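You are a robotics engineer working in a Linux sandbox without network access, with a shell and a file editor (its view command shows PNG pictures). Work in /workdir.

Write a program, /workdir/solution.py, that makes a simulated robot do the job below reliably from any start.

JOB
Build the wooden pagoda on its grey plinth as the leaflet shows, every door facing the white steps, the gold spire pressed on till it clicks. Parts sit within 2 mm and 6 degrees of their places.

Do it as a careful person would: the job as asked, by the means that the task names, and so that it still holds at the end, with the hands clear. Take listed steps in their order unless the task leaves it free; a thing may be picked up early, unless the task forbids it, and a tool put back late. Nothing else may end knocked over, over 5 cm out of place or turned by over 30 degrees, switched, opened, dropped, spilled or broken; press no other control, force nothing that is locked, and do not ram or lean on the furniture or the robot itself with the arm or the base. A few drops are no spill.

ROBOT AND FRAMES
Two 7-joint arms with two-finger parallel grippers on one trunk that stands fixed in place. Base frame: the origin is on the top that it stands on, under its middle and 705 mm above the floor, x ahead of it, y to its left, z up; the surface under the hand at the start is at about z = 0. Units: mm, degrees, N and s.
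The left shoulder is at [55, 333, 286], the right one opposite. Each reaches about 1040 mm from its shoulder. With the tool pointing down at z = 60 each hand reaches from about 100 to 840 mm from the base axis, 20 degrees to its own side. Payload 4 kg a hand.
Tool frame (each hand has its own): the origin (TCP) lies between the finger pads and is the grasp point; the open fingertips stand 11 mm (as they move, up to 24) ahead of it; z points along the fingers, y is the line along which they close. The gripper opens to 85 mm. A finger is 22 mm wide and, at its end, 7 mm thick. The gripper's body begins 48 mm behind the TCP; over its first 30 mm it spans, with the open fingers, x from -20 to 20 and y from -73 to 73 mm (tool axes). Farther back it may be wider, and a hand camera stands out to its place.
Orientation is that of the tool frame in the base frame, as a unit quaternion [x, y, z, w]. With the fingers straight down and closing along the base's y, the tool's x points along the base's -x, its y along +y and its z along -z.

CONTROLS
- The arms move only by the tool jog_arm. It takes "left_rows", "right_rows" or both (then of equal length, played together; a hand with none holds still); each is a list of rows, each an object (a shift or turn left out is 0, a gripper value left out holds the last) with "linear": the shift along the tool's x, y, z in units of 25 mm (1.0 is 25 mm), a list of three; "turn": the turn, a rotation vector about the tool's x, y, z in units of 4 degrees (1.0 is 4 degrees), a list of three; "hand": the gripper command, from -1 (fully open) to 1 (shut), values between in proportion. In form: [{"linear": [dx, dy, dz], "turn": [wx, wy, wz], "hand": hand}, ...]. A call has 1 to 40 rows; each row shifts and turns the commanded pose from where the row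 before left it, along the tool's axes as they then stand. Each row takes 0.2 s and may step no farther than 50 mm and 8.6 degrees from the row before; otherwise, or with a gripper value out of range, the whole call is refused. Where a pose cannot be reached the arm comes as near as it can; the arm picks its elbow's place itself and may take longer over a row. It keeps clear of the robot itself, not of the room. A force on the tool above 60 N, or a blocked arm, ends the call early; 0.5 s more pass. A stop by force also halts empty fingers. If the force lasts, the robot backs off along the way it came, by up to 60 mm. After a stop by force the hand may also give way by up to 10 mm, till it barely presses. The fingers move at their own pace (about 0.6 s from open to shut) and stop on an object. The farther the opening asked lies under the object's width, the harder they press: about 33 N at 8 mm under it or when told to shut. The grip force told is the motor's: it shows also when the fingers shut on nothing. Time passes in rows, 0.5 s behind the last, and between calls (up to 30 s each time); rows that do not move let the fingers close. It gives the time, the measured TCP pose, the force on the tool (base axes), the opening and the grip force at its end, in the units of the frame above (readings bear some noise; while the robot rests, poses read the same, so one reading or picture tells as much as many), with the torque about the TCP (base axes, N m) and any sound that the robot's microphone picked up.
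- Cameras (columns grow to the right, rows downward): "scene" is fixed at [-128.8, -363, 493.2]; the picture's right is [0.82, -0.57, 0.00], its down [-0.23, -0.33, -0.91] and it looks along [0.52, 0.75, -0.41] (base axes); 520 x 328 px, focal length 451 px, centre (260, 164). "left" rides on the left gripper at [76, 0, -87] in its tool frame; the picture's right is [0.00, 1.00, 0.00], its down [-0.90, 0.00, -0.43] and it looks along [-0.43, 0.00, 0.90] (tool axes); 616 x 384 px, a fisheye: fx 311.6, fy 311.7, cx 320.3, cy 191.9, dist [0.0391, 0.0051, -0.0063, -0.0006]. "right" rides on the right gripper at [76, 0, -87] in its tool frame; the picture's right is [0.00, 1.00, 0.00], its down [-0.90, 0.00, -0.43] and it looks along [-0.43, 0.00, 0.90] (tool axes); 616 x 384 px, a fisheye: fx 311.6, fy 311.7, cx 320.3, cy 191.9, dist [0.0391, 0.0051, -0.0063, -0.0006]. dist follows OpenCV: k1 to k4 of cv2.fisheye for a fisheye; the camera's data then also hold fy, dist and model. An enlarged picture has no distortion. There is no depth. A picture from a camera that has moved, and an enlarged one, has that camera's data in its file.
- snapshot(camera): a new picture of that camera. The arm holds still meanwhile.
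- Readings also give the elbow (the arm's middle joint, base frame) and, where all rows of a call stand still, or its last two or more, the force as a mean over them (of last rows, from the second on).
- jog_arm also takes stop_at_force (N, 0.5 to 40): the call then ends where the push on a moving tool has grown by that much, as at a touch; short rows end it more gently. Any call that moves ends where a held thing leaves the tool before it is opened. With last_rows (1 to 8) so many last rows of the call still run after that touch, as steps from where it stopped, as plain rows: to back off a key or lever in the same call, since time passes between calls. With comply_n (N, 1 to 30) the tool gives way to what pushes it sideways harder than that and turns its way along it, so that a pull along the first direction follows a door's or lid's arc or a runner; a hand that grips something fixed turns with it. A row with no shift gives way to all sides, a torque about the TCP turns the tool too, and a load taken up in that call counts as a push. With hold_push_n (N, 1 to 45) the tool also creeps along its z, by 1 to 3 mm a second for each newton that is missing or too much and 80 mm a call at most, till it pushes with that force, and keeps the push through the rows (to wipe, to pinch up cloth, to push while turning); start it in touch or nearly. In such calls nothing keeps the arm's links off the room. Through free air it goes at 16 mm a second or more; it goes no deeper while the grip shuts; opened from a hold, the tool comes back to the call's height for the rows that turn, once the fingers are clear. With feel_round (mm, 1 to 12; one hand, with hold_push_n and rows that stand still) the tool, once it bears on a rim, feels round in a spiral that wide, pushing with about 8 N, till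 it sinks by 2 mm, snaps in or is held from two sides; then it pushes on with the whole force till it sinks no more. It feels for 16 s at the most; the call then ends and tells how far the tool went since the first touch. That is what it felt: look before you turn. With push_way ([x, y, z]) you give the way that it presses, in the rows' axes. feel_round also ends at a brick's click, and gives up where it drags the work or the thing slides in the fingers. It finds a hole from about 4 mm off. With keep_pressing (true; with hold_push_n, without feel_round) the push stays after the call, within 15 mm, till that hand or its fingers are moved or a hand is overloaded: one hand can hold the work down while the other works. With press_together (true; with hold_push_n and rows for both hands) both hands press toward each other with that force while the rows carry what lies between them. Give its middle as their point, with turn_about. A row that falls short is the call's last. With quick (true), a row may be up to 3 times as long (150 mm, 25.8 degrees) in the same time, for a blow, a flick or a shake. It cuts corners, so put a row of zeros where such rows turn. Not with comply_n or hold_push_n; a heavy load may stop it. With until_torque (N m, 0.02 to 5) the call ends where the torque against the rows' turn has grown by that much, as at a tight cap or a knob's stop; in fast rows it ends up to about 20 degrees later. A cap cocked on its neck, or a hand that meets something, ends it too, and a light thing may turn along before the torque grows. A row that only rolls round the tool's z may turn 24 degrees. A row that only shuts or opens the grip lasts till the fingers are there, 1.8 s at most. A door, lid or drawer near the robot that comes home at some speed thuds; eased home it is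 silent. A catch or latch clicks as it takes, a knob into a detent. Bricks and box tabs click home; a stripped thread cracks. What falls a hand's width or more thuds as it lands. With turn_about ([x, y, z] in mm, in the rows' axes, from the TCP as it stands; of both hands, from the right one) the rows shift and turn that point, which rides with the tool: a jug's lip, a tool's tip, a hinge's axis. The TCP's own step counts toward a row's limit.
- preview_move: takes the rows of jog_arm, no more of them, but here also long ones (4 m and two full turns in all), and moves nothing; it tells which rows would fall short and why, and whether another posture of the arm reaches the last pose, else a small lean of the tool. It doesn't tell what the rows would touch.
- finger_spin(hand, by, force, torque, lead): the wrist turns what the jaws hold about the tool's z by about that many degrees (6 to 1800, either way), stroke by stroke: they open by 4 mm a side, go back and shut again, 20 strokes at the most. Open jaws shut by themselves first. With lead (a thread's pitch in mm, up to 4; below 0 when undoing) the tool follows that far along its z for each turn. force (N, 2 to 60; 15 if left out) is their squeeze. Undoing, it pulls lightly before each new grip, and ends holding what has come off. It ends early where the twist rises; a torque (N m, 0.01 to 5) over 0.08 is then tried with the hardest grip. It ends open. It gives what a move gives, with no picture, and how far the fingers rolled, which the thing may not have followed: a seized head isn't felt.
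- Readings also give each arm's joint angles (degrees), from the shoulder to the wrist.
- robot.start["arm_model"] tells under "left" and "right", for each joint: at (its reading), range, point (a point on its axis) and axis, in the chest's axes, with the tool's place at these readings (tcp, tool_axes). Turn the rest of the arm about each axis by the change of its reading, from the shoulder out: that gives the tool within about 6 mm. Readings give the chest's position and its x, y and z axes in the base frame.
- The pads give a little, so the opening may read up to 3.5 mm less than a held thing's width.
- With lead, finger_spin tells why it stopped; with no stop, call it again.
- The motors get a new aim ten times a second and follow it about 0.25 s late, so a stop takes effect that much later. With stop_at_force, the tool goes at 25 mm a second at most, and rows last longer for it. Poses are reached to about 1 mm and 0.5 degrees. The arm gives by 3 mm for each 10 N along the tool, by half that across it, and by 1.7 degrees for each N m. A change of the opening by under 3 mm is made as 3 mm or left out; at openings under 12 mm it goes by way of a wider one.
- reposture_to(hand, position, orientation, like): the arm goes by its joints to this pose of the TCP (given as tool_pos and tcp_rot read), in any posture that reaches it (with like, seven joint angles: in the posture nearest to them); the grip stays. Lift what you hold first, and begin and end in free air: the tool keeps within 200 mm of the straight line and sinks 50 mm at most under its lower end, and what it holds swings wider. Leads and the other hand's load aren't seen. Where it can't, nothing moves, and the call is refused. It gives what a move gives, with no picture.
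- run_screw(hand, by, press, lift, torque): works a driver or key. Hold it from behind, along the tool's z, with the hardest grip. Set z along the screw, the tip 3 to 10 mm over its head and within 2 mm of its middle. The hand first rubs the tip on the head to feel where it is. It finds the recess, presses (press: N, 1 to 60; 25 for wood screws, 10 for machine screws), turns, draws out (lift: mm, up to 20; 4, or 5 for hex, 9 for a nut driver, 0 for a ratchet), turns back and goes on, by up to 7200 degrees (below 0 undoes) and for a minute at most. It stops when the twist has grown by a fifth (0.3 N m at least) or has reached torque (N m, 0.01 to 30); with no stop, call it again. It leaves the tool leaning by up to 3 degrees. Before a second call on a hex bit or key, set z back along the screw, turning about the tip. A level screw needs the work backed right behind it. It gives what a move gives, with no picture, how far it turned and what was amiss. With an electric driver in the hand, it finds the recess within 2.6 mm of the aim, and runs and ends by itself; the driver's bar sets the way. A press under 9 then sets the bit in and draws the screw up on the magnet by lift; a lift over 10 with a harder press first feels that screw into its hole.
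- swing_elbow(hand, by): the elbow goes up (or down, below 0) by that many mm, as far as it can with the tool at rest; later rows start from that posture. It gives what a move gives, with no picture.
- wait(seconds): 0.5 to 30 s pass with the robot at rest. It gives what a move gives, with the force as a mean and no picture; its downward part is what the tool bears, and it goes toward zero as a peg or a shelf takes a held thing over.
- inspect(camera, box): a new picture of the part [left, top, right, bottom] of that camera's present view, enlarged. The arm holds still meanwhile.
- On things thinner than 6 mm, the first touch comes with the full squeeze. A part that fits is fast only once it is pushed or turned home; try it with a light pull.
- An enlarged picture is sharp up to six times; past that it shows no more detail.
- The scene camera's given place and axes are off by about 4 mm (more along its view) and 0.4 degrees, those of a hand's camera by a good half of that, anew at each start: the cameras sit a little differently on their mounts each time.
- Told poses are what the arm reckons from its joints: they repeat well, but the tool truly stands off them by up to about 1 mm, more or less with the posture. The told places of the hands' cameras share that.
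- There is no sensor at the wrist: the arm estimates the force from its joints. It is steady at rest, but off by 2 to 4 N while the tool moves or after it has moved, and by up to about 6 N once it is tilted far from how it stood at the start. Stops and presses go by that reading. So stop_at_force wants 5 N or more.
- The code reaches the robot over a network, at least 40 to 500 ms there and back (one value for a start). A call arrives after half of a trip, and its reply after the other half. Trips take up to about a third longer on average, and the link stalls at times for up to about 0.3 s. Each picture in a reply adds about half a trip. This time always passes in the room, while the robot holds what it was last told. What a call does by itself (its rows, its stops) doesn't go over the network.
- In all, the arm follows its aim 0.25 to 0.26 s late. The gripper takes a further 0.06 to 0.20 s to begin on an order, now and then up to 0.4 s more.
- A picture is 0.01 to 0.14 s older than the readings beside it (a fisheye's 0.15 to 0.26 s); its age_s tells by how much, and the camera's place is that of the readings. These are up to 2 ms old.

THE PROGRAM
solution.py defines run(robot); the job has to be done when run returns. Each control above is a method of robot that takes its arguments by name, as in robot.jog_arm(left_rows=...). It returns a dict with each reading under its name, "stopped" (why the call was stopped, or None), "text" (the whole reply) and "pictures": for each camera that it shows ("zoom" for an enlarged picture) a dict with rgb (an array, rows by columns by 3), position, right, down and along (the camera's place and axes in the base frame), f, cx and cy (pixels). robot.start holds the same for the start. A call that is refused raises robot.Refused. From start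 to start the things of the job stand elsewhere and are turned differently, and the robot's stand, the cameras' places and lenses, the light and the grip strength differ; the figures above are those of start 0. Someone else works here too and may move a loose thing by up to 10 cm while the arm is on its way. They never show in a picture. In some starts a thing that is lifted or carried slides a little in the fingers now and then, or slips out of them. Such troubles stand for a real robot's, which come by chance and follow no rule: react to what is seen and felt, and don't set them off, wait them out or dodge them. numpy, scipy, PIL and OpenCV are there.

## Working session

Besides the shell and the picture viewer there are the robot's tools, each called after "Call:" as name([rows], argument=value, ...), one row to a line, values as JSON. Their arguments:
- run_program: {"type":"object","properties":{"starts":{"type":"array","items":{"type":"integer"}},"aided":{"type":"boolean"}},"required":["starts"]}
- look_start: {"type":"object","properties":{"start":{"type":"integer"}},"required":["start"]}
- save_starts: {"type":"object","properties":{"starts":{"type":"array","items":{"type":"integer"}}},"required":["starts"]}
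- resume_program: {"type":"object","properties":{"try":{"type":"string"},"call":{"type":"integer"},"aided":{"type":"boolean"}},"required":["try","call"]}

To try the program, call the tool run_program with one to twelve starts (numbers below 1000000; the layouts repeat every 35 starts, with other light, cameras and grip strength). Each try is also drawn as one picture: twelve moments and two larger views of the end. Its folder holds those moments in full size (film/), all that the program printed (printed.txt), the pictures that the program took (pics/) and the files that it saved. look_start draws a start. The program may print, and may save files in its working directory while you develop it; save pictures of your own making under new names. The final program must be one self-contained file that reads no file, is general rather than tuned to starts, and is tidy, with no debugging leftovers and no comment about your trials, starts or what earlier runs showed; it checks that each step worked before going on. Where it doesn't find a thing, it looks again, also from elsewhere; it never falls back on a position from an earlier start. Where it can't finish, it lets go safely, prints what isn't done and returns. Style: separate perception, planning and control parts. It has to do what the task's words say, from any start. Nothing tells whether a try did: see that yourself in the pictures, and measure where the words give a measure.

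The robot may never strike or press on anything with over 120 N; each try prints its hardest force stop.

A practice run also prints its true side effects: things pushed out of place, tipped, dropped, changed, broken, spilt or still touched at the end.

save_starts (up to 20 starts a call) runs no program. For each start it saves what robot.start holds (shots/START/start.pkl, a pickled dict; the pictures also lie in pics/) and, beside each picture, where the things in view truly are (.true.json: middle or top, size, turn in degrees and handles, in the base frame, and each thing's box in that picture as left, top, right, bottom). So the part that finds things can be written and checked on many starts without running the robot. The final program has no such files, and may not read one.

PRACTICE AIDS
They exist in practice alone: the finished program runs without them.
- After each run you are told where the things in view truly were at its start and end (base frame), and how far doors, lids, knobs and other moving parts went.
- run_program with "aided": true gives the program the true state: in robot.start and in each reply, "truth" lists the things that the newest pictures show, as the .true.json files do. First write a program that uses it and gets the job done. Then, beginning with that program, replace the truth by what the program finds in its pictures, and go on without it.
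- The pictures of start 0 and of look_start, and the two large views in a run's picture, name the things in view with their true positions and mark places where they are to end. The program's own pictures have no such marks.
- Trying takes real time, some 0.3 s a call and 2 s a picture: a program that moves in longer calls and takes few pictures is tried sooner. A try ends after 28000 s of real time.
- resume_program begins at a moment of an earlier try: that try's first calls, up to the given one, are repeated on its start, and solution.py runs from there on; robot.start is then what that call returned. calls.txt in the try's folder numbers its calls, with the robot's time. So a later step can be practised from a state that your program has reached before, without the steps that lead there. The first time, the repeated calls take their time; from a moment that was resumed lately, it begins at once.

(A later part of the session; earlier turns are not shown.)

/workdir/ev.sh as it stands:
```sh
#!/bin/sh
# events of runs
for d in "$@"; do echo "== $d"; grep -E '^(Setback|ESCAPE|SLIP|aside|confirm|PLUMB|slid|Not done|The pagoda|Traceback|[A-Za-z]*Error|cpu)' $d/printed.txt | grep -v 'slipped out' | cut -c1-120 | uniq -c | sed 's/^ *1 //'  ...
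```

Call:
run_program(starts=[79,80,81], aided=true)

```text
start 79: the program ran to its end; ended at 1240 s after 688 calls; force stops 0; side effects: pagoda medium roof was dropped, not set down; picture: runs/029_start79/film.png
truly, at the start (base frame, mm): pagoda plinth middle [306.0, 367.0, 17.0], turned -180.0 degrees; large pagoda storey middle [232.0, 561.0, 28.0], turned -1.0 degrees; large pagoda roof middle [294.0, 692.0, 24.0], turned -75.0 degrees; medium pagoda storey middle [279.0, 229.0, 28.0], turned -171.0 degrees; medium pagoda roof middle [379.0, 191.0, 24.0], turned -92.0 degrees; small pagoda storey middle [280.0, 145.0, 28.0], turned -103.0 degrees; small pagoda roof middle [332.0, 567.0, 24.0], turned -73.0 degrees; pagoda spire middle [203.0, 652.0, 26.0], turned -81.0 degrees; yellow stacking ring middle [500.0, 25.0, 61.0], turned -90.0 degrees; orange stacking ring middle [500.0, 25.0, 43.0], turned -90.0 degrees; green stacking ring middle [365.0, 35.0, 9.0], turned -90.0 degrees; red stacking ring middle [500.0, 25.0, 25.0], turned -90.0 degrees; ring stacker middle [500.0, 25.0, 72.0], turned -90.0 degrees; blue stacking ring middle [285.0, -20.0, 9.0], turned -90.0 degrees; shape sorter lid middle [463.0, -165.0, 89.0], turned to -0.0 degrees (shut 0.0, open 115.0); red cube block middle [330.0, -90.0, 16.0], turned -90.0 degrees
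truly, at the end (base frame, mm): pagoda plinth middle [307.0, 366.0, 17.0], turned -179.0 degrees; large pagoda storey middle [307.0, 361.0, 46.0], turned -179.0 degrees; large pagoda roof middle [308.0, 361.0, 76.0], turned -179.0 degrees; medium pagoda storey middle [308.0, 361.0, 106.0], turned -178.0 degrees; medium pagoda roof middle [308.0, 361.0, 136.0], turned 92.0 degrees; small pagoda storey middle [308.0, 361.0, 166.0], turned -178.0 degrees; small pagoda roof middle [308.0, 361.0, 196.0], turned -88.0 degrees; pagoda spire middle [308.0, 361.0, 226.0], turned -141.0 degrees; leaflet middle [557.0, 322.0, 133.0], turned -92.0 degrees; wooden play tray middle [335.0, 189.0, 7.0], turned -88.0 degrees; yellow stacking ring middle [500.0, 25.0, 61.0], turned -90.0 degrees; green stacking ring middle [372.0, 24.0, 9.0], turned -96.0 degrees; orange stacking ring middle [500.0, 25.0, 43.0], turned -90.0 degrees; red stacking ring middle [500.0, 25.0, 25.0], turned -90.0 degrees; ring stacker middle [500.0, 25.0, 72.0], turned -90.0 degrees; blue stacking ring middle [285.0, -20.0, 9.0], turned -90.0 degrees
truly, parts that move: shape sorter lid turns from 0 (shut) to 115 (open) degrees: -0 at the start, -0 to -0 on the way, -0 at the end; music box drum turns from 0 (shut) to 360 (open) degrees: -0 at the start, -0 to -0 on the way, -0 at the end; music box crank turns from 0 (shut) to 360 (open) degrees: -0 at the start, -0 to -0 on the way, -0 at the end; top grey drawer slides from 0 (shut) to 296 (open) mm: 0 at the start, 0 to 0 on the way, 0 at the end; middle grey drawer slides from 0 (shut) to 296 (open) mm: 0 at the start, 0 to 0 on the way, 0 at the end
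cated small roof [[308.5 359.4 176.1] y-177.7 t0.1 c0.98 a1.00 v0.77] change [ 1.1 -0.1 -0.6]
offset [[308.2 360.   -0.9] y-179.3 t0.0 c0.98 a0.98 v0.36] [[308.5 359.1 175.7] y-177.7 t0.0 c0.98 a0.96 v0.77]
located small roof [[307.  362.6 175.7] y-177.6 t0.1 c0.97 a0.98 v0.74] change [-1.6  3.2 -0.4]
offset [[306.5 362.   -1.7] y-179.2 t0.0 c0.96 a0.99 v0.29] [[307.  362.8 175.4] y-177.7 t0.0 c0.96 a1.00 v0.77]
PLUMB [ 0.3 -0.1  0. ]
SEATED spire [0. 0. 0.] 0.0
The pagoda is built.
cpu 328

start 80: the program ran to its end; ended at 1144 s after 631 calls; force stops 0; side effects: pagoda medium roof was dropped, not set down; picture: runs/029_start80/film.png
truly, at the start (base frame, mm): pagoda plinth middle [232.0, -82.0, 17.0], turned 107.0 degrees; large pagoda storey middle [182.0, 113.0, 28.0], turned -9.0 degrees; large pagoda roof middle [261.0, 235.0, 24.0], turned -83.0 degrees; medium pagoda storey middle [226.0, -236.0, 28.0], turned -173.0 degrees; medium pagoda roof middle [325.0, -279.0, 24.0], turned -94.0 degrees; small pagoda storey middle [224.0, -320.0, 28.0], turned -105.0 degrees; small pagoda roof middle [282.0, 105.0, 24.0], turned -81.0 degrees; pagoda spire middle [166.0, 207.0, 26.0], turned -89.0 degrees; teal fish ball middle [428.0, 234.0, 52.0], turned -90.0 degrees; green and orange spiky ball middle [529.0, 219.0, 59.0], turned 11.0 degrees; leaflet middle [513.0, -134.0, 133.0], turned -93.0 degrees; pink and blue spiky ball middle [485.0, 319.0, 59.0], turned 13.0 degrees; grey plush raccoon middle [669.0, 176.0, 90.0]; clear scalloped dish middle [481.0, 258.0, 15.0], turned -90.0 degrees; yellow stacking ring middle [450.0, -475.0, 61.0], turned -90.0 degrees; wooden play tray middle [231.0, 169.0, 7.0], turned -89.0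 degrees
truly, at the end (base frame, mm): pagoda plinth middle [232.0, -81.0, 17.0], turned 107.0 degrees; large pagoda storey middle [227.0, -82.0, 46.0], turned 107.0 degrees; large pagoda roof middle [227.0, -82.0, 76.0], turned 106.0 degrees; medium pagoda storey middle [227.0, -82.0, 106.0], turned 106.0 degrees; medium pagoda roof middle [228.0, -82.0, 136.0], turned -164.0 degrees; small pagoda storey middle [228.0, -82.0, 166.0], turned 106.0 degrees; small pagoda roof middle [228.0, -82.0, 196.0], turned -74.0 degrees; pagoda spire middle [228.0, -82.0, 226.0], turned -103.0 degrees; wooden play tray middle [282.0, -281.0, 7.0], turned -92.0 degrees; leaflet middle [513.0, -134.0, 133.0], turned -93.0 degrees; green stacking ring middle [316.0, -467.0, 9.0], turned -89.0 degrees; yellow stacking ring middle [450.0, -475.0, 61.0], turned -90.0 degrees; orange stacking ring middle [450.0, -475.0, 43.0], turned -90.0 degrees; red stacking ring middle [450.0, -475.0, 25.0], turned -90.0 degrees; ring stacker middle [450.0, -475.0, 72.0], turned -90.0 degrees; wooden play tray middle [231.0, 169.0, 7.0], turned -89.0 degrees
 -0.3]
located small roof [[227.5 -82.1 176.1] y105.9 t0.2 c0.74 a1.00 v0.74] change [-1.1 -0.8 -1.3]
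offset [[226.1 -82.4  -1. ] y106.7 t0.0 c0.94 a0.97 v0.34] [[227.5 -82.1 176.1] y105.9 t0.0 c0.73 a0.99 v0.76]
located small roof [[229.1 -81.1 175.8] y106.0 t0.2 c0.96 a0.99 v0.73] change [ 1.7  1.  -0.3]
offset [[230.  -82.1  -1.6] y106.7 t0.0 c0.97 a0.91 v0.42] [[229.  -80.8 175.4] y106.0 t0.0 c0.95 a0.99 v0.74]
PLUMB [0.1 0.8 0. ]
SEATED spire [0. 0. 0.] 0.0
The pagoda is built.
cpu 321

start 81: the program ran to its end; ended at 1115 s after 587 calls; force stops 0; side effects: pagoda medium roof was dropped, not set down; picture: runs/029_start81/film.png
truly, at the start (base frame, mm): pagoda plinth middle [239.0, -34.0, 17.0], turned 170.0 degrees; large pagoda storey middle [247.0, 173.0, 28.0], turned -6.0 degrees; large pagoda roof middle [320.0, 299.0, 24.0], turned -80.0 degrees; medium pagoda storey middle [248.0, -187.0, 28.0], turned -174.0 degrees; medium pagoda roof middle [347.0, -230.0, 24.0], turned -95.0 degrees; small pagoda storey middle [245.0, -271.0, 28.0], turned -106.0 degrees; small pagoda roof middle [347.0, 170.0, 24.0], turned -78.0 degrees; pagoda spire middle [226.0, 267.0, 26.0], turned -86.0 degrees; green and orange spiky ball middle [579.0, 269.0, 59.0], turned 11.0 degrees; teal fish ball middle [478.0, 284.0, 52.0], turned -90.0 degrees; pink and blue spiky ball middle [535.0, 369.0, 59.0], turned 13.0 degrees; grey plush raccoon middle [719.0, 226.0, 90.0]; clear scalloped dish middle [531.0, 308.0, 15.0], turned -90.0 degrees; leaflet middle [543.0, -129.0, 133.0], turned -90.0 degrees; red plush dog middle [717.0, 406.0, 103.0]; wooden play tray middle [292.0, 231.0, 7.0], turned -86.0 degrees
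truly, at the end (base frame, mm): pagoda plinth middle [239.0, -34.0, 17.0], turned 170.0 degrees; large pagoda storey middle [238.0, -39.0, 46.0], turned 171.0 degrees; large pagoda roof middle [239.0, -39.0, 76.0], turned 171.0 degrees; medium pagoda storey middle [239.0, -39.0, 106.0], turned 172.0 degrees; medium pagoda roof middle [239.0, -39.0, 136.0], turned 172.0 degrees; small pagoda storey middle [239.0, -38.0, 166.0], turned 172.0 degrees; small pagoda roof middle [239.0, -38.0, 196.0], turned 82.0 degrees; pagoda spire middle [239.0, -38.0, 226.0], turned -112.0 degrees; wooden play tray middle [303.0, -229.0, 7.0], turned -92.0 degrees; leaflet middle [543.0, -129.0, 133.0], turned -90.0 degrees; green stacking ring middle [365.0, -415.0, 9.0], turned -90.0 degrees; yellow stacking ring middle [500.0, -425.0, 61.0], turned -90.0 degrees; orange stacking ring middle [500.0, -425.0, 43.0], turned -90.0 degrees; red stacking ring middle [500.0, -425.0, 25.0], turned -90.0 degrees; wooden play tray middle [292.0, 232.0, 7.0], turned -86.0 degrees; ring stacker middle [500.0, -425.0, 72.0], turned -90.0 degrees
 -0.8]
located small roof [[239.9 -38.4 176.4] y172.0 t0.2 c0.96 a1.00 v0.71] change [ 1.3 -0.2 -0.7]
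offset [[239.6 -37.9  -1.4] y169.8 t0.0 c0.99 a0.98 v0.42] [[240.  -38.5 176.2] y172.0 t0.0 c0.95 a0.99 v0.71]
located small roof [[238.1 -36.8 176.7] y172.1 t0.1 c0.99 a0.99 v0.71] change [-1.8  1.6  0.2]
offset [[237.  -37.7  -1.5] y169.8 t0.0 c1.00 a0.96 v0.34] [[238.1 -36.8 176.7] y172.2 t0.0 c0.98 a0.99 v0.71]
PLUMB [0.8 0.2 0. ]
SEATED spire [0. 0. 0.] 0.0
The pagoda is built.
cpu 326
```

```bash
cd /workdir && N=45 ./ev.sh runs/029_start* | grep -v '^cpu' | cut -c1-100; grep -c thud runs/029_start*/printed.txt; grep -h -A3 '^aside' runs/029_start*/printed.txt | cut -c1-130
```

```text
== runs/029_start79
SLIP large storey [278. 486.  50.]
confirm large storey [[269.8 503.8   9.7] y-130.1 t8.5 c0.99 a1.00 v1.00]
SLIP large roof [295. 396.  92.]
confirm large roof [[319.9 455.1  34.3] y-121.8 t179.6 c0.97 a0.99 v1.00]
aside large roof [280. 739.  53.] 105 90
Setback: the large roof is not where it was.
confirm large roof [[250.6 842.3  32.3] y19.9 t141.5 c0.91 a0.98 v1.00]
aside large roof [342. 704.  53.] 105 90
Setback: the fingers met something on their way to the large roof.
SLIP large roof [296. 394.  90.]
confirm large roof [[287.5 438.9  13.4] y8.5 t16.3 c0.98 a0.97 v1.00]
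SLIP medium roof [307. 312. 164.]
confirm medium roof [[314.4  89.2  20.9] y107.9 t30.4 c0.91 a0.90 v1.00]
aside medium roof [379. 189.   5.] -92 0
SLIP medium roof [308. 316. 172.]
confirm medium roof [[321.6  73.3  29.2] y-131.4 t137.3 c0.96 a1.00 v1.00]
aside medium roof [380. 231.  48.] 178 90
SLIP small roof [269. 394. 214.]
confirm small roof [[ 88.1 489.6  26.5] y11.5 t136.7 c0.99 a0.99 v1.00]
aside small roof [300. 647.  40.] 133 90
SLIP small roof [288. 385. 222.]
confirm small roof [[347.5 505.3  33.3] y6.4 t144.0 c0.81 a0.91 v1.00]
aside small roof [262. 681.  39.] 45 90
PLUMB [ 0.3 -0.1  0. ]
The pagoda is built.
== runs/029_start80
SLIP large roof [211. -78.  95.]
confirm large roof [[152.7 -69.4  28.6] y-73.3 t36.5 c0.95 a0.97 v1.00]
SLIP large roof [191. -68. 109.]
confirm large roof [[127.8 -58.4  13.4] y-42.2 t12.9 c0.95 a0.99 v0.97]
SLIP large roof [128. -57.  44.]
confirm large roof [[125.2 -61.3  13.4] y-128.1 t12.3 c0.97 a0.98 v0.94]
Setback: the medium storey shifted in the fingers.
SLIP medium storey [ 283. -123.  122.]
confirm medium storey [[ 269.5 -214.    46.6] y151.5 t179.2 c0.97 a1.00 v1.00]
aside medium storey [194. 127.  36.] 80 105
aside medium storey [259. 235.  12.] 157 20
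Setback: the medium storey shifted in the fingers.
SLIP medium roof [ 252. -117.  170.]
confirm medium roof [[ 226.2 -227.5   38.5] y-98.9 t144.0 c0.99 a1.00 v1.00]
aside medium roof [ 320. -321.   48.] -4 90
Setback: the medium roof is not where it was.
confirm medium roof [[ 315.6 -404.1   33.7] y-32.7 t179.6 c0.52 a0.95 v1.00]
aside medium roof [ 320. -321.   48.] 176 90
SLIP medium roof [ 325. -301.   34.]
confirm medium roof [[ 324.8 -300.5    3.2] y-4.7 t0.1 c0.90 a0.99 v1.00]
SLIP medium roof [186. -94. 174.]
confirm medium roof [[  60.7 -225.    -1.7] y19.5 t0.6 c0.99 a1.00 v1.00]
Setback: no hand can take the medium roof as it lies.
confirm medium roof [[  59.4 -225.7   -1.6] y19.6 t0.5 c0.98 a0.96 v1.00]
Setback: no hand can take the medium roof as it lies.
confirm medium roof [[  59.1 -224.3   -1.3] y19.4 t0.3 c0.98 a0.89 v1.00]
SLIP small roof [220. -64. 211.]
confirm small roof [[274.1  -4.3  28.8] y171.7 t60.7 c0.95 a1.00 v0.99]
aside small roof [274. 140.  39.] -171 90
PLUMB [0.1 0.8 0. ]
The pagoda is built.
== runs/029_start81
SLIP large roof [233.  -0. 129.]
confirm large roof [[208.4  62.1  17.9] y28.2 t5.4 c0.98 a0.99 v1.00]
SLIP large roof [240.   8.  96.]
confirm large roof [[242.   41.8  19.6] y89.3 t15.3 c1.00 a1.00 v0.99]
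SLIP medium roof [230. -84. 168.]
Setback: the medium roof is nowhere to be seen.
confirm medium roof [[ 192.4 -265.2   37.5] y103.9 t118.4 c0.99 a0.90 v0.96]
aside medium roof [ 389. -233.   48.] 85 90
SLIP medium roof [285. -36. 169.]
confirm medium roof [[387.1 -52.6  29.8] y0.7 t137.5 c0.99 a1.00 v1.00]
aside medium roof [ 347. -274.   47.] -5 90
SLIP small roof [276. -26. 216.]
confirm small roof [[359.5  97.    9.1] y-52.2 t14.3 c0.96 a0.98 v1.00]
PLUMB [0.8 0.2 0. ]
The pagoda is built.
runs/029_start79/printed.txt:2
runs/029_start80/printed.txt:1
runs/029_start81/printed.txt:1
aside large roof [280. 739.  53.] 105 90
  reply 195.9 None stopped in row 3 (left hand): the force on the tool changed by as much as was asked; the commanded pose now lie
first fit large roof [[307.  699.7   8.3] y106.8 t10.6 c0.00 a0.05 v1.00]
Setback: the large roof is not where it was.
--
aside large roof [342. 704.  53.] 105 90
  reply 282.8 None stopped in row 5 (left hand): the force on the tool changed by as much as was asked; the commanded pose now lie
located large roof [[295.2 697.1   4.1] y103.4 t0.1 c0.99 a1.00 v1.00] change [-2.3  5.  -5.3]
plan large roof left lean 0
--
aside medium roof [379. 189.   5.] -92 0
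held medium roof [[379.1 189.4  38.5] y-91.5 t0.4 c0.86 a1.00 v0.75] change [-0.5 -0.   0.3] [-0.  -0.6 -0.1]
  reply 593.4 None stopped in row 10 (right hand): the force on the tool changed by as much as was asked; the commanded pose now l
located medium roof [[379.2 189.4   4.4] y-91.5 t0.5 c0.84 a1.00 v1.00] change [ 0.3 -0.  -0.4]
--
aside medium roof [380. 231.  48.] 178 90
  reply 784.0 None stopped in row 9 (right hand): the force on the tool changed by as much as was asked; the commanded pose now li
located medium roof [[380.7 209.3   3.8] y178.8 t0.3 c0.97 a0.96 v0.96] change [ 2.3 19.6 -1.4]
plan medium roof left lean 0
--
aside small roof [300. 647.  40.] 133 90
  reply 993.2 None stopped in row 8 (left hand): the force on the tool changed by as much as was asked; the commanded pose now lie
located small roof [[288.7 657.1   5. ] y135.0 t0.6 c0.75 a0.97 v0.87] change [ 14.4 -16.5  -1. ]
plan small roof left lean 0
--
aside small roof [262. 681.  39.] 45 90
  reply 1110.7 None stopped in row 8 (left hand): the force on the tool changed by as much as was asked; the commanded pose now li
located small roof [[271.1 669.8   2.1] y44.8 t0.9 c0.97 a0.99 v0.86] change [-16.2  13.4  -3.2]
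plan small roof left lean 0
--
aside medium storey [194. 127.  36.] 80 105
held medium storey [[192.5 127.6  70.8] y79.9 t105.3 c0.72 a1.00 v0.70] change [-0.   0.  -0.1] [ 0.1  0.3 -0. ]
  reply 374.5 None stopped in row 8 (left hand): the force on the tool changed by as much as was asked; the commanded pose now lie
located medium storey [[191.3 116.2  28.6] y80.7 t89.2 c0.95 a0.99 v1.00] change [-1.4 -2.8 -1.4]
--
aside medium storey [259. 235.  12.] 157 20
held medium storey [[259.2 236.1  47.6] y157.4 t19.9 c0.98 a1.00 v0.79] change [ 0.1 -0.   0.1] [ 0.1  0.2 -0. ]
  reply 411.6 None stopped in row 9 (right hand): the force on the tool changed by as much as was asked; the commanded pose now li
located medium storey [[252.2 237.2   3.8] y155.9 t0.4 c0.97 a1.00 v1.00] change [-8.7  2.5 -0.9]
--
aside medium roof [ 320. -321.   48.] -4 90
  reply 549.7 None stopped in row 5 (left hand): the force on the tool changed by as much as was asked; the commanded pose now lie
first fit medium roof [[ 338.2 -273.7   11. ] y0.3 t13.1 c0.00 a0.14 v0.99]
Setback: the medium roof is not where it was.
--
aside medium roof [ 320. -321.   48.] 176 90
  reply 614.8 None stopped in row 8 (right hand): the force on the tool changed by as much as was asked; the commanded pose now li
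located medium roof [[ 326.7 -301.4    2.9] y176.0 t0.2 c0.84 a1.00 v0.92] change [  2.4 -20.    1. ]
plan medium roof left lean 0
--
aside small roof [274. 140.  39.] -171 90
  reply 1000.0 None stopped in row 11 (right hand): the force on the tool changed by as much as was asked; the commanded pose now 
first fit small roof [[283.6 119.4  -1.5] y-166.1 t20.3 c0.17 a0.29 v1.00]
second fit small roof [[281.7 163.2   3.2] y-87.3 t0.5 c0.96 a1.00 v1.00]
--
aside medium roof [ 389. -233.   48.] 85 90
  reply 701.8 None stopped in row 6 (left hand): the force on the tool changed by as much as was asked; the commanded pose now lie
located medium roof [[ 352.  -231.2    3.1] y85.2 t0.1 c0.96 a1.00 v1.00] change [ 5.9 -1.2 -9.3]
plan medium roof left lean 0
--
aside medium roof [ 347. -274.   47.] -5 90
  reply 807.2 None stopped in row 8 (right hand): the force on the tool changed by as much as was asked; the commanded pose now li
located medium roof [[ 347.4 -256.3    2.6] y-3.7 t0.6 c0.91 a1.00 v0.86] change [ -2.4 -21.5   1.1]
plan medium roof left lean 0
```

```bash
cd /workdir; ls; wc -l src/*.py; cat mk.sh; cat z_debug.py
```

```text
dev.py
dims.py
ed.py
ev.sh
exp_common.py
k0.py
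keep_017.py
lg.sh
lib0.py
m2.py
mk.sh
mont.py
o1.txt
o2.txt
p1.py
p2.py
p3.py
p4.py
p5.py
p6.py
p7.py
p8.py
pics
q1.py
q2.py
q3.py
runs
shots
solution.py
src
src_v1
src_v2
start0
t1.py
t10.py
t11.py
t12.py
t13.py
t14.py
t15.py
t16.py
t17.py
t2.py
t3.py
t4.py
t5.py
t6.py
t7.py
t8.py
t9.py
tab.py
tk.py
v
v.png
walls.npy
z_debug.py
   84 src/a_geometry.py
  185 src/b_shapes.py
   72 src/c0_picture.py
   93 src/c1_fit.py
  216 src/c2_find.py
   87 src/d_kinematics.py
  425 src/e_plan.py
  130 src/f_arm.py
   54 src/g_move.py
  241 src/g_scout.py
  339 src/h_build.py
 1926 total
#!/bin/sh
cd /workdir && cat src/[a-h]*.py > solution.py
[ "$1" = final ] || cat z_debug.py >> solution.py
python -c "import ast;ast.parse(open('solution.py').read())" && wc -l solution.py

import pickle, sys, time
_measure = measure


def measure(picture, part, guess, doubt, covers, axes=np.eye(3)):
    s = _measure(picture, part, guess, doubt, covers, axes)
    pickle.dump(dict(n=picture.number, eye=picture.eye, white=picture.white, part=part.name, guess=guess, pose=s.pose, doubt=doubt, axes=axes,
                     who=sys._getframe(1).f_code.co_name, tool=picture.tool, opening=picture.opening, q=(s.colour, s.agreement, s.coverage)), open("fits.pkl", "ab"))
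    return s


_picture = Arm.picture
_pictures = [0]


def _numbered(self, box):
    p = _picture(self, box)
    p.number, p.white, p.tool, p.opening = _pictures[0], self.white, self.tool, self.opening
    _pictures[0] += 1
    return p


Arm.picture = _numbered
_run = run


def run(robot):
    try:
        _run(robot)
    except Setback as e:
        print("SETBACK", e)
    print("cpu", round(time.process_time()))
    print("\n" * 3 + " " * 2000)


_rest_all = Builder.build


def inspect_tower(self, stage=0):
    axis = self.places[PLINTH][:3, 3]
    for yaw in range(0, 360, 60):
        tool = upright(axis, yaw) @ pose((100, 0, 275), tool_axes(180, 0))
        try:
            arm, _ = plan_view(self.room, self.arms, tool[None], lambda a, T: 1)
            if arm is None:
                continue
            self.mover.travel(arm, tool)
        except Setback:
            continue
        arm.pause()
        px = arm.pixels(np.vstack([apply(self.places[p], p.corners) for p in KIT]))
        pic = arm.picture([*(px.min(0) - 8).clip(0), *np.minimum(px.max(0) + 8, (616, 384))])
        pickle.dump(dict(stage=stage, n=pic.number, eye=pic.eye, white=pic.white, tool=pic.tool, yaw=yaw, arm=arm.name, places=[self.places[p] for p in KIT]), open("final.pkl", "ab"))


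_B = []


def build(self):
    _B.append(self)
    _rest_all(self)
    if len(self.tower) < len(KIT):
        return
    inspect_tower(self)


Builder.build = build

_follow, _dropped, _rng = Arm.follow, collections.Counter(), np.random.default_rng()
DROP_RATE, DROP_OVER, DROP_TIMES = 0.0, 0.6, 2


def follow(self, tools, opening=None, **options):
    if self.load and not options and "truth" in self.robot.start and _dropped[self.load.part] < DROP_TIMES and self.load.lean < 40 and DROP_PARTS in self.load.part.name:
        over = np.array([15 < np.linalg.norm((T @ self.load.grip - _B[0].seat())[:2, 3]) < 50 for T in tools])
        hits = np.flatnonzero(_rng.uniform(size=len(tools)) < np.where(over, DROP_OVER, DROP_RATE))
        if len(hits) and (tools[hits[0]] @ self.load.grip)[2, 3] > 30 and np.linalg.norm((tools[-1] - self.tool)[:3, 3]) > 8:
            _dropped[self.load.part] += 1
            _follow(self, tools[:hits[0] + 1])
            load, self.load = self.load, None
            self.grip(load.width + 12)
            self.load = load
            say("TEST DROP")
            self.grip(0)
    return _follow(self, tools, opening, **options)


DROP_PARTS = "roof"
Arm.follow = follow
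```

```bash
cd /workdir; cat src/h_build.py
```

```text
PATIENCE = 45                   # steps that one part may cost; a setback counts as three
PLUMB_CHECKS = 4
PLUMB_LIMIT = 1.2               # how far the top may stand off the axis
PLUMB_GAIN = 1.3                # the arm and the pads give way by part of a small shift
SPIRE_SHOULDER = 19.5
SPIRE_PUSHES = (16, 24, 32, 40)


class Builder:
    """Puts the parts on the tower in the leaflet's order, and checks each one."""

    def __init__(self, robot):
        self.troubles = (Setback, robot.Refused)
        self.mover = Mover(robot)
        self.scout = Scout(self.mover)
        self.arms, self.room, self.places = self.mover.arms, self.mover.room, self.mover.room.places
        self.tower = [PLINTH]
        self.foot, self.front = np.zeros(3), 0.0
        self.clicked = False
        self.plumb_checks = PLUMB_CHECKS

    # ----- the tower -----
    def seat(self):
        """Where the next part has to sit."""
        return upright(self.foot + UP * sum(part.seat for part in self.tower), self.front)

    def note_tower(self):
        """Set the whole tower by where its top part was last seen, unless that has come off."""
        top = self.tower[-1]
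        T, height = self.places[top], sum(part.seat for part in self.tower[:-1])
        if top is not PLINTH and (abs(T[2, 3] - height) > 6 or tilt_of(T) > 4):
            self.tower.pop()
            raise Setback(f"the {top.name} no longer sits on the tower")
        if top.period:
            self.front += wrap(yaw_of(T) - self.front, top.period)
        self.foot = T[:3, 3] - UP * height
        for k, part in enumerate(self.tower):
            self.room.note(part, upright(self.foot + UP * sum(one.seat for one in self.tower[:k]), self.front))
            if part.kind == "storey":
                self.scout.walls[part] = ["door", "window", "window", "window"]

    def sits(self, part):
        """Whether the part, as last seen, is home on top of the tower and faces the right way."""
        T = self.places[part]
        off = (T - self.seat())[:3, 3]
        if part is SPIRE:
            return self.clicked and np.linalg.norm(off) < 8
        turn = wrap(yaw_of(T) - self.front, 360 if part.kind == "storey" else part.period)
        return np.linalg.norm(off[:2]) < 18 and abs(off[2]) < 3.5 and tilt_of(T) < 3 and abs(turn) < 6 and self.scout.knows_front(part)

    # ----- taking and leaving -----
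    def stopovers(self, part, now):
        return plan_stopovers(self.room, part, now, seats_like(part, self.seat()))

    def fetch(self, part):
        """Take the part in a grip that suits its seat or, failing that, a place for a new grip."""
        before = self.places[part]
        arm = None
        if self.scout.knows_front(part):
            arm, load = plan_transfer(self.room, part, mounting_grips(part), seats_like(part, self.seat()))
        if arm is None:
            arm, load = plan_transfer(self.room, part, righting_grips(part, before), *self.stopovers(part, before))
        if arm is None:
            self.scout.lose(part, before)
            raise Setback(f"no hand can take the {part.name} as it lies")
        say("plan", part.name, arm.name, "lean", round(tilt_of(load.grip)) - 180)
        T = self.grasp(arm, load)
        if T is not None:
            shift = plan_escape(self.room, arm, T)
            if shift.any():
                say("ESCAPE", shift)
                arm.move(shifted(arm.tool, shift), 5, stop_at_force=10)
            arm.move(raised(arm.tool, 30), 10)
            if not self.scout.measure_load(arm):
                self.room.tried.append(load.tool_for(before))
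                self.set_down(arm)

    def grasp(self, arm, load):
        """Close the fingers on a part; gives its pose just before, or None if it has been moved."""
        part, before = load.part, self.places[load.part]
        self.mover.travel(arm, raised(load.tool_for(before), LOOK_HEIGHT))
        T = self.scout.locate(arm, part)
        if np.linalg.norm((T - before)[:3, 3]) > 15 or np.linalg.norm(turn_between(before, T)) > 10:
            return None
        goal = load.tool_for(T)
        self.room.tried.append(goal)
        arm.move(drawn_back(goal, 40), opening=load.width + GRIP_PLAY)
        arm.move(goal, 4, stop_at_force=8)
        if np.linalg.norm((arm.tool - goal)[:3, 3]) > 4:
            raise Setback(f"the fingers met something on their way to the {part.name}")
        if in_view(self.room, arm, arm.tool, apply(T, part.shell), [part]).mean() > 0.5:
            T = self.scout.measure_between_fingers(arm, part)
            arm.move(load.tool_for(T))
        arm.grip(0)
        grip, tolerance = inverse(arm.tool) @ T, 4
        if on_edge(part, T):
            grip, tolerance = min(eave_grips(part, (0,)).poses, key=lambda flat: np.linalg.norm(turn_between(flat, grip))), 8
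        say("closed", arm.opening, load.width)
        if abs(arm.opening - load.width) > tolerance:
            arm.grip(load.width + GRIP_PLAY)
            raise Setback(f"the fingers did not close squarely on the {part.name}")
        del self.places[part]
        arm.load, arm.heard_click = Load(part, grip, load.width), False
        self.room.tried.pop()
        return T

    def release(self, arm):
        """Let go of the load, tip a roof from its edge onto its underside, draw off and see how it has come to rest."""
        part, width, T = arm.load.part, arm.load.width, arm.carried
        self.room.note(part, settled(part, T))
        arm.load = None
        arm.grip(width + GRIP_PLAY)
        if on_edge(part, T):
            arm.move(shifted(arm.tool, -0.8 * part.width * unit(T[:3, 2] * (1, 1, 0))), 5, stop_at_force=6)
        self.mover.withdraw(arm)
        self.scout.locate(arm, part, LOOSE_DOUBT)

    def set_down(self, arm):
        """Lower the load straight down till something bears it, and let go."""
        arm.move(raised(arm.tool, -arm.load.part.foot(arm.carried) - 15), 2.5, stop_at_force=7)
        self.release(arm)

    def put_aside(self, arm):
        goal = plan_goal(self.room, arm, *self.stopovers(arm.load.part, arm.carried))
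        if goal is None:
            self.room.tried.append(raised(arm.tool, -30))
            return self.set_down(arm)
        say("aside", arm.load.part.name, goal[:3, 3].round(), round(yaw_of(goal)), round(tilt_of(goal)))
        self.mover.travel(arm, arm.load.tool_for(raised(goal, 35)))
        self.scout.measure_load(arm)
        arm.move(arm.load.tool_for(raised(goal, 15)), 8)
        self.set_down(arm)

    # ----- mounting -----
    def sight_tower(self, arm, seat):
        """Carry the load to where the camera sees the tower's top past it, and measure that."""
        top, tool = self.tower[-1], arm.load.tool_for(seat)
        aside = unit(tool[:3, 1] * [1, 1, 0])
        ahead = np.cross(aside, UP)
        shifts = [x * ahead + y * aside + (TENON + z) * UP
                  for x in range(-105, 106, 15) for y in range(-120, 121, 20) for z in (30, 55)]
        body, peg = (apply(self.places[top], points) for points in (top.shell, top.corners[top.corners[:, 2] >= top.seat]))

        def worth(_, T):
            seen = [in_view(self.room, arm, T, points, self.tower).mean() for points in (body, peg)]
            askew = np.linalg.norm((apply(T, arm.eye) - seat[:3, 3])[:2])
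            return min(seen[0], 0.6 if top is PLINTH else 0.85) + seen[1] - askew / 400 - np.linalg.norm((T - tool)[:3, 3]) / 1000

        _, view = plan_view(self.room, [arm], np.array([shifted(tool, shift) for shift in shifts]), worth)
        if view is None:
            raise Setback("the tower cannot be seen past the load")
        say("view", apply(inverse(tool), view[:3, 3]).round())
        self.mover.travel(arm, view)
        arm.pause()
        self.scout.locate(arm, top)
        self.note_tower()

    def insert(self, arm, seat):
        """Bring the load over its seat and down onto it; whether it went home."""
        def height():
            return arm.carried[2, 3] - seat[2, 3]

        arm.move(arm.load.tool_for(raised(seat, TENON + 22)), 20)
        arm.move(arm.load.tool_for(raised(seat, TENON + 10)), 5, stop_at_force=10)
        if not self.scout.measure_load(arm):
            return False
        reply = arm.move(arm.load.tool_for(raised(seat, TENON + 2)), 3, stop_at_force=8)
        say("hover error", (arm.carried - seat)[:3, 3].round(2))
        if not reply["stopped"]:
            arm.move(arm.load.tool_for(raised(seat, -7)), 1.5, stop_at_force=8)
        say("lowered", arm.load.part.name, (arm.carried - seat)[:3, 3].round(2))
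        if 3 < height() < TENON + 3 and not arm.heard_click:
            arm.feel_in(10)
            say("felt", (arm.carried - seat)[:3, 3].round(2))
        if abs(height()) > 2.5:
            self.scout.measure_load(arm)
        if arm.load.part is SPIRE:
            return -3 < height() < 5 and self.press_spire(arm)
        return abs(height()) < 3

    def press_spire(self, arm):
        """Take the spire anew with the fingertips on its shoulder, and press ever harder till it clicks."""
        if not arm.heard_click:
            T, arm.load = arm.carried, None
            self.room.note(SPIRE, T)
            arm.grip(SPIRE.grip_width + GRIP_PLAY)
            arm.move(raised(arm.tool, T[2, 3] + SPIRE_SHOULDER - apply(arm.tool, UP * fingertip(SPIRE.grip_width))[2]), 5)
            arm.grip(0)
            del self.places[SPIRE]
            arm.load, start = Load(SPIRE, inverse(arm.tool) @ T, SPIRE.grip_width), arm.tool
            for push in SPIRE_PUSHES:
                if not arm.heard_click:
                    arm.move(raised(start, -0.35 * push - 8), 1.0, stop_at_force=push)
                    say("pressed", push, (arm.carried - self.seat())[:3, 3].round(2), arm.opening)
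            if not arm.heard_click:
                arm.follow([arm.tool] * 10, hold_push_n=45, push_way=(-arm.tool[2, :3]).tolist())
        self.clicked = arm.heard_click
        return self.clicked

    @staticmethod
    def slide_to(arm, point):
        """Shift a seated load sideways within the play of the joints under it."""
        for _ in range(3):
            shift = (point - arm.carried[:3, 3]) * (1, 1, 0)
            if np.linalg.norm(shift) > 0.35:
                arm.move(shifted(arm.tool, shift))
        say("slid", ((arm.carried[:3, 3] - point)).round(1))

    def mount(self, arm):
        """Set the load on the tower; False if that cannot be done in this grip."""
        part = arm.load.part
        for _ in range(4):
            seat = plan_goal(self.room, arm, seats_like(part, self.seat()))
            if seat is None or not self.scout.knows_front(part) or arm.load.lean > MOUNTING_LEAN[part.kind] + 5:
                return False
            before = self.seat()
            self.sight_tower(arm, seat)
            if np.linalg.norm((self.seat() - before)[:3, 3]) > 15 or not self.scout.measure_load(arm):
                continue
            seat = self.seat() @ inverse(before) @ seat
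            if self.insert(arm, seat):
                arm.move(arm.load.tool_for(raised(seat, arm.carried[2, 3] - seat[2, 3] + 1)))
                self.release(arm)
                return True
            arm.move(raised(arm.tool, 30), 10)
        return False

    def plumb(self):
        """Measure how far the play of the joints has set the top off the axis, and shift it back."""
        self.plumb_checks -= 1
        top, offsets = self.tower[-1], []
        arm, views = plan_opposite_views(self.room, self.places[PLINTH][:3, 3])
        for view in views:
            self.mover.travel(arm, view)
            arm.pause()
            self.scout.locate(arm, top)
            self.note_tower()
            self.room.note(SPIRE, self.seat())
            offsets.append(self.scout.measure_offset(arm, top))
        offset = sum(offsets, np.zeros(3)) / 2
        say("PLUMB", offset.round(1))
        if np.linalg.norm(offset) < PLUMB_LIMIT:
            self.plumb_checks = 0
            return
        arm, load = plan_transfer(self.room, top, mounting_grips(top), [self.places[top]])
        T = self.grasp(arm, load) if arm else None
        if T is not None:
            self.tower.pop()
            if self.scout.measure_load(arm):
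                self.slide_to(arm, T[:3, 3] - PLUMB_GAIN * offset)
            self.release(arm)

    # ----- the whole job -----
    def step(self):
        """Do the next thing that the state of the work calls for."""
        top, part = self.tower[-1], KIT[len(self.tower)]
        holder = next((arm for arm in self.arms if arm.load), None)
        if holder:
            if holder.load.part is not part or top not in self.places or not self.mount(holder):
                self.put_aside(holder)
        elif top not in self.places:
            self.scout.search(top)
            self.note_tower()
        elif part not in self.places:
            self.scout.search(part)
        elif part is SPIRE and self.sits(part) and self.plumb_checks:
            self.plumb()
        elif self.sits(part):
            say("SEATED", part.name, (self.places[part] - self.seat())[:3, 3].round(1), round(wrap(yaw_of(self.places[part]) - self.front, 90), 1))
            self.tower.append(part)
            self.note_tower()
            self.room.tried.clear()
        elif not self.scout.knows_front(part) and tilt_of(self.places[part]) < 15:
            self.scout.find_door(part)
        else:
            self.fetch(part)

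    def recover(self, trouble):
        """Take note of a lost part, and get the hands clear of whatever they were at."""
        if isinstance(trouble, Slip):
            self.scout.lose(trouble.part, upright(trouble.pose[:3, 3] * (1, 1, 0)))
        for arm in self.arms:
            if arm.load and arm.load.part is SPIRE and arm.heard_click:
                self.clicked = True
                self.release(arm)
            elif arm.load:
                self.scout.measure_load(arm)
                if self.room.clearance(arm, arm.joints[None], arm.opening, arm.load, floor=TRAY_RIM)[0] < 12:
                    arm.move(raised(arm.tool, 25), 10)
            elif arm.opening < OPEN - 3:
                self.mover.withdraw(arm)

    def finish(self):
        """Set down what is still held, and take the hands away."""
        for arm in self.arms:
            if arm.load:
                with contextlib.suppress(*self.troubles):
                    self.set_down(arm)
        for arm in self.arms * 2:
            with contextlib.suppress(*self.troubles):
                self.mover.rest(arm)
        missing = [part.name for part in KIT[len(self.tower):]]
        print(f"Not done: the {', the '.join(missing)}." if missing else "The pagoda is built.")

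    def build(self):
        self.mover.unfold()
        self.scout.survey()
        if PLINTH in self.places:
            self.note_tower()
        steps, trouble = collections.Counter(), None
        while len(self.tower) < len(KIT) and steps[len(self.tower)] < PATIENCE:
            steps[len(self.tower)] += 1
            try:
                if trouble:
                    trouble, pending = None, trouble
                    self.recover(pending)
                self.step()
            except self.troubles as setback:
                print(f"Setback: {setback}.")
                steps[len(self.tower)] += 2
                trouble = setback
        self.finish()


def say(*words):
    print(*(f"[{w.pose[:3, 3].round(1)} y{yaw_of(w.pose):.1f} t{tilt_of(w.pose):.1f} c{w.colour:.2f} a{w.agreement:.2f} v{w.coverage:.2f}]"
            if isinstance(w, Sighting) else w for w in words))


def say_reply(reply):
    if reply.get("heard") or (reply.get("stopped") and "grown" not in reply["stopped"]):
        print("  reply", reply.get("clock"), reply.get("heard"), str(reply.get("stopped"))[:200])


def run(robot):
    np.set_printoptions(suppress=True, precision=2, linewidth=200)
    Builder(robot).build()
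```

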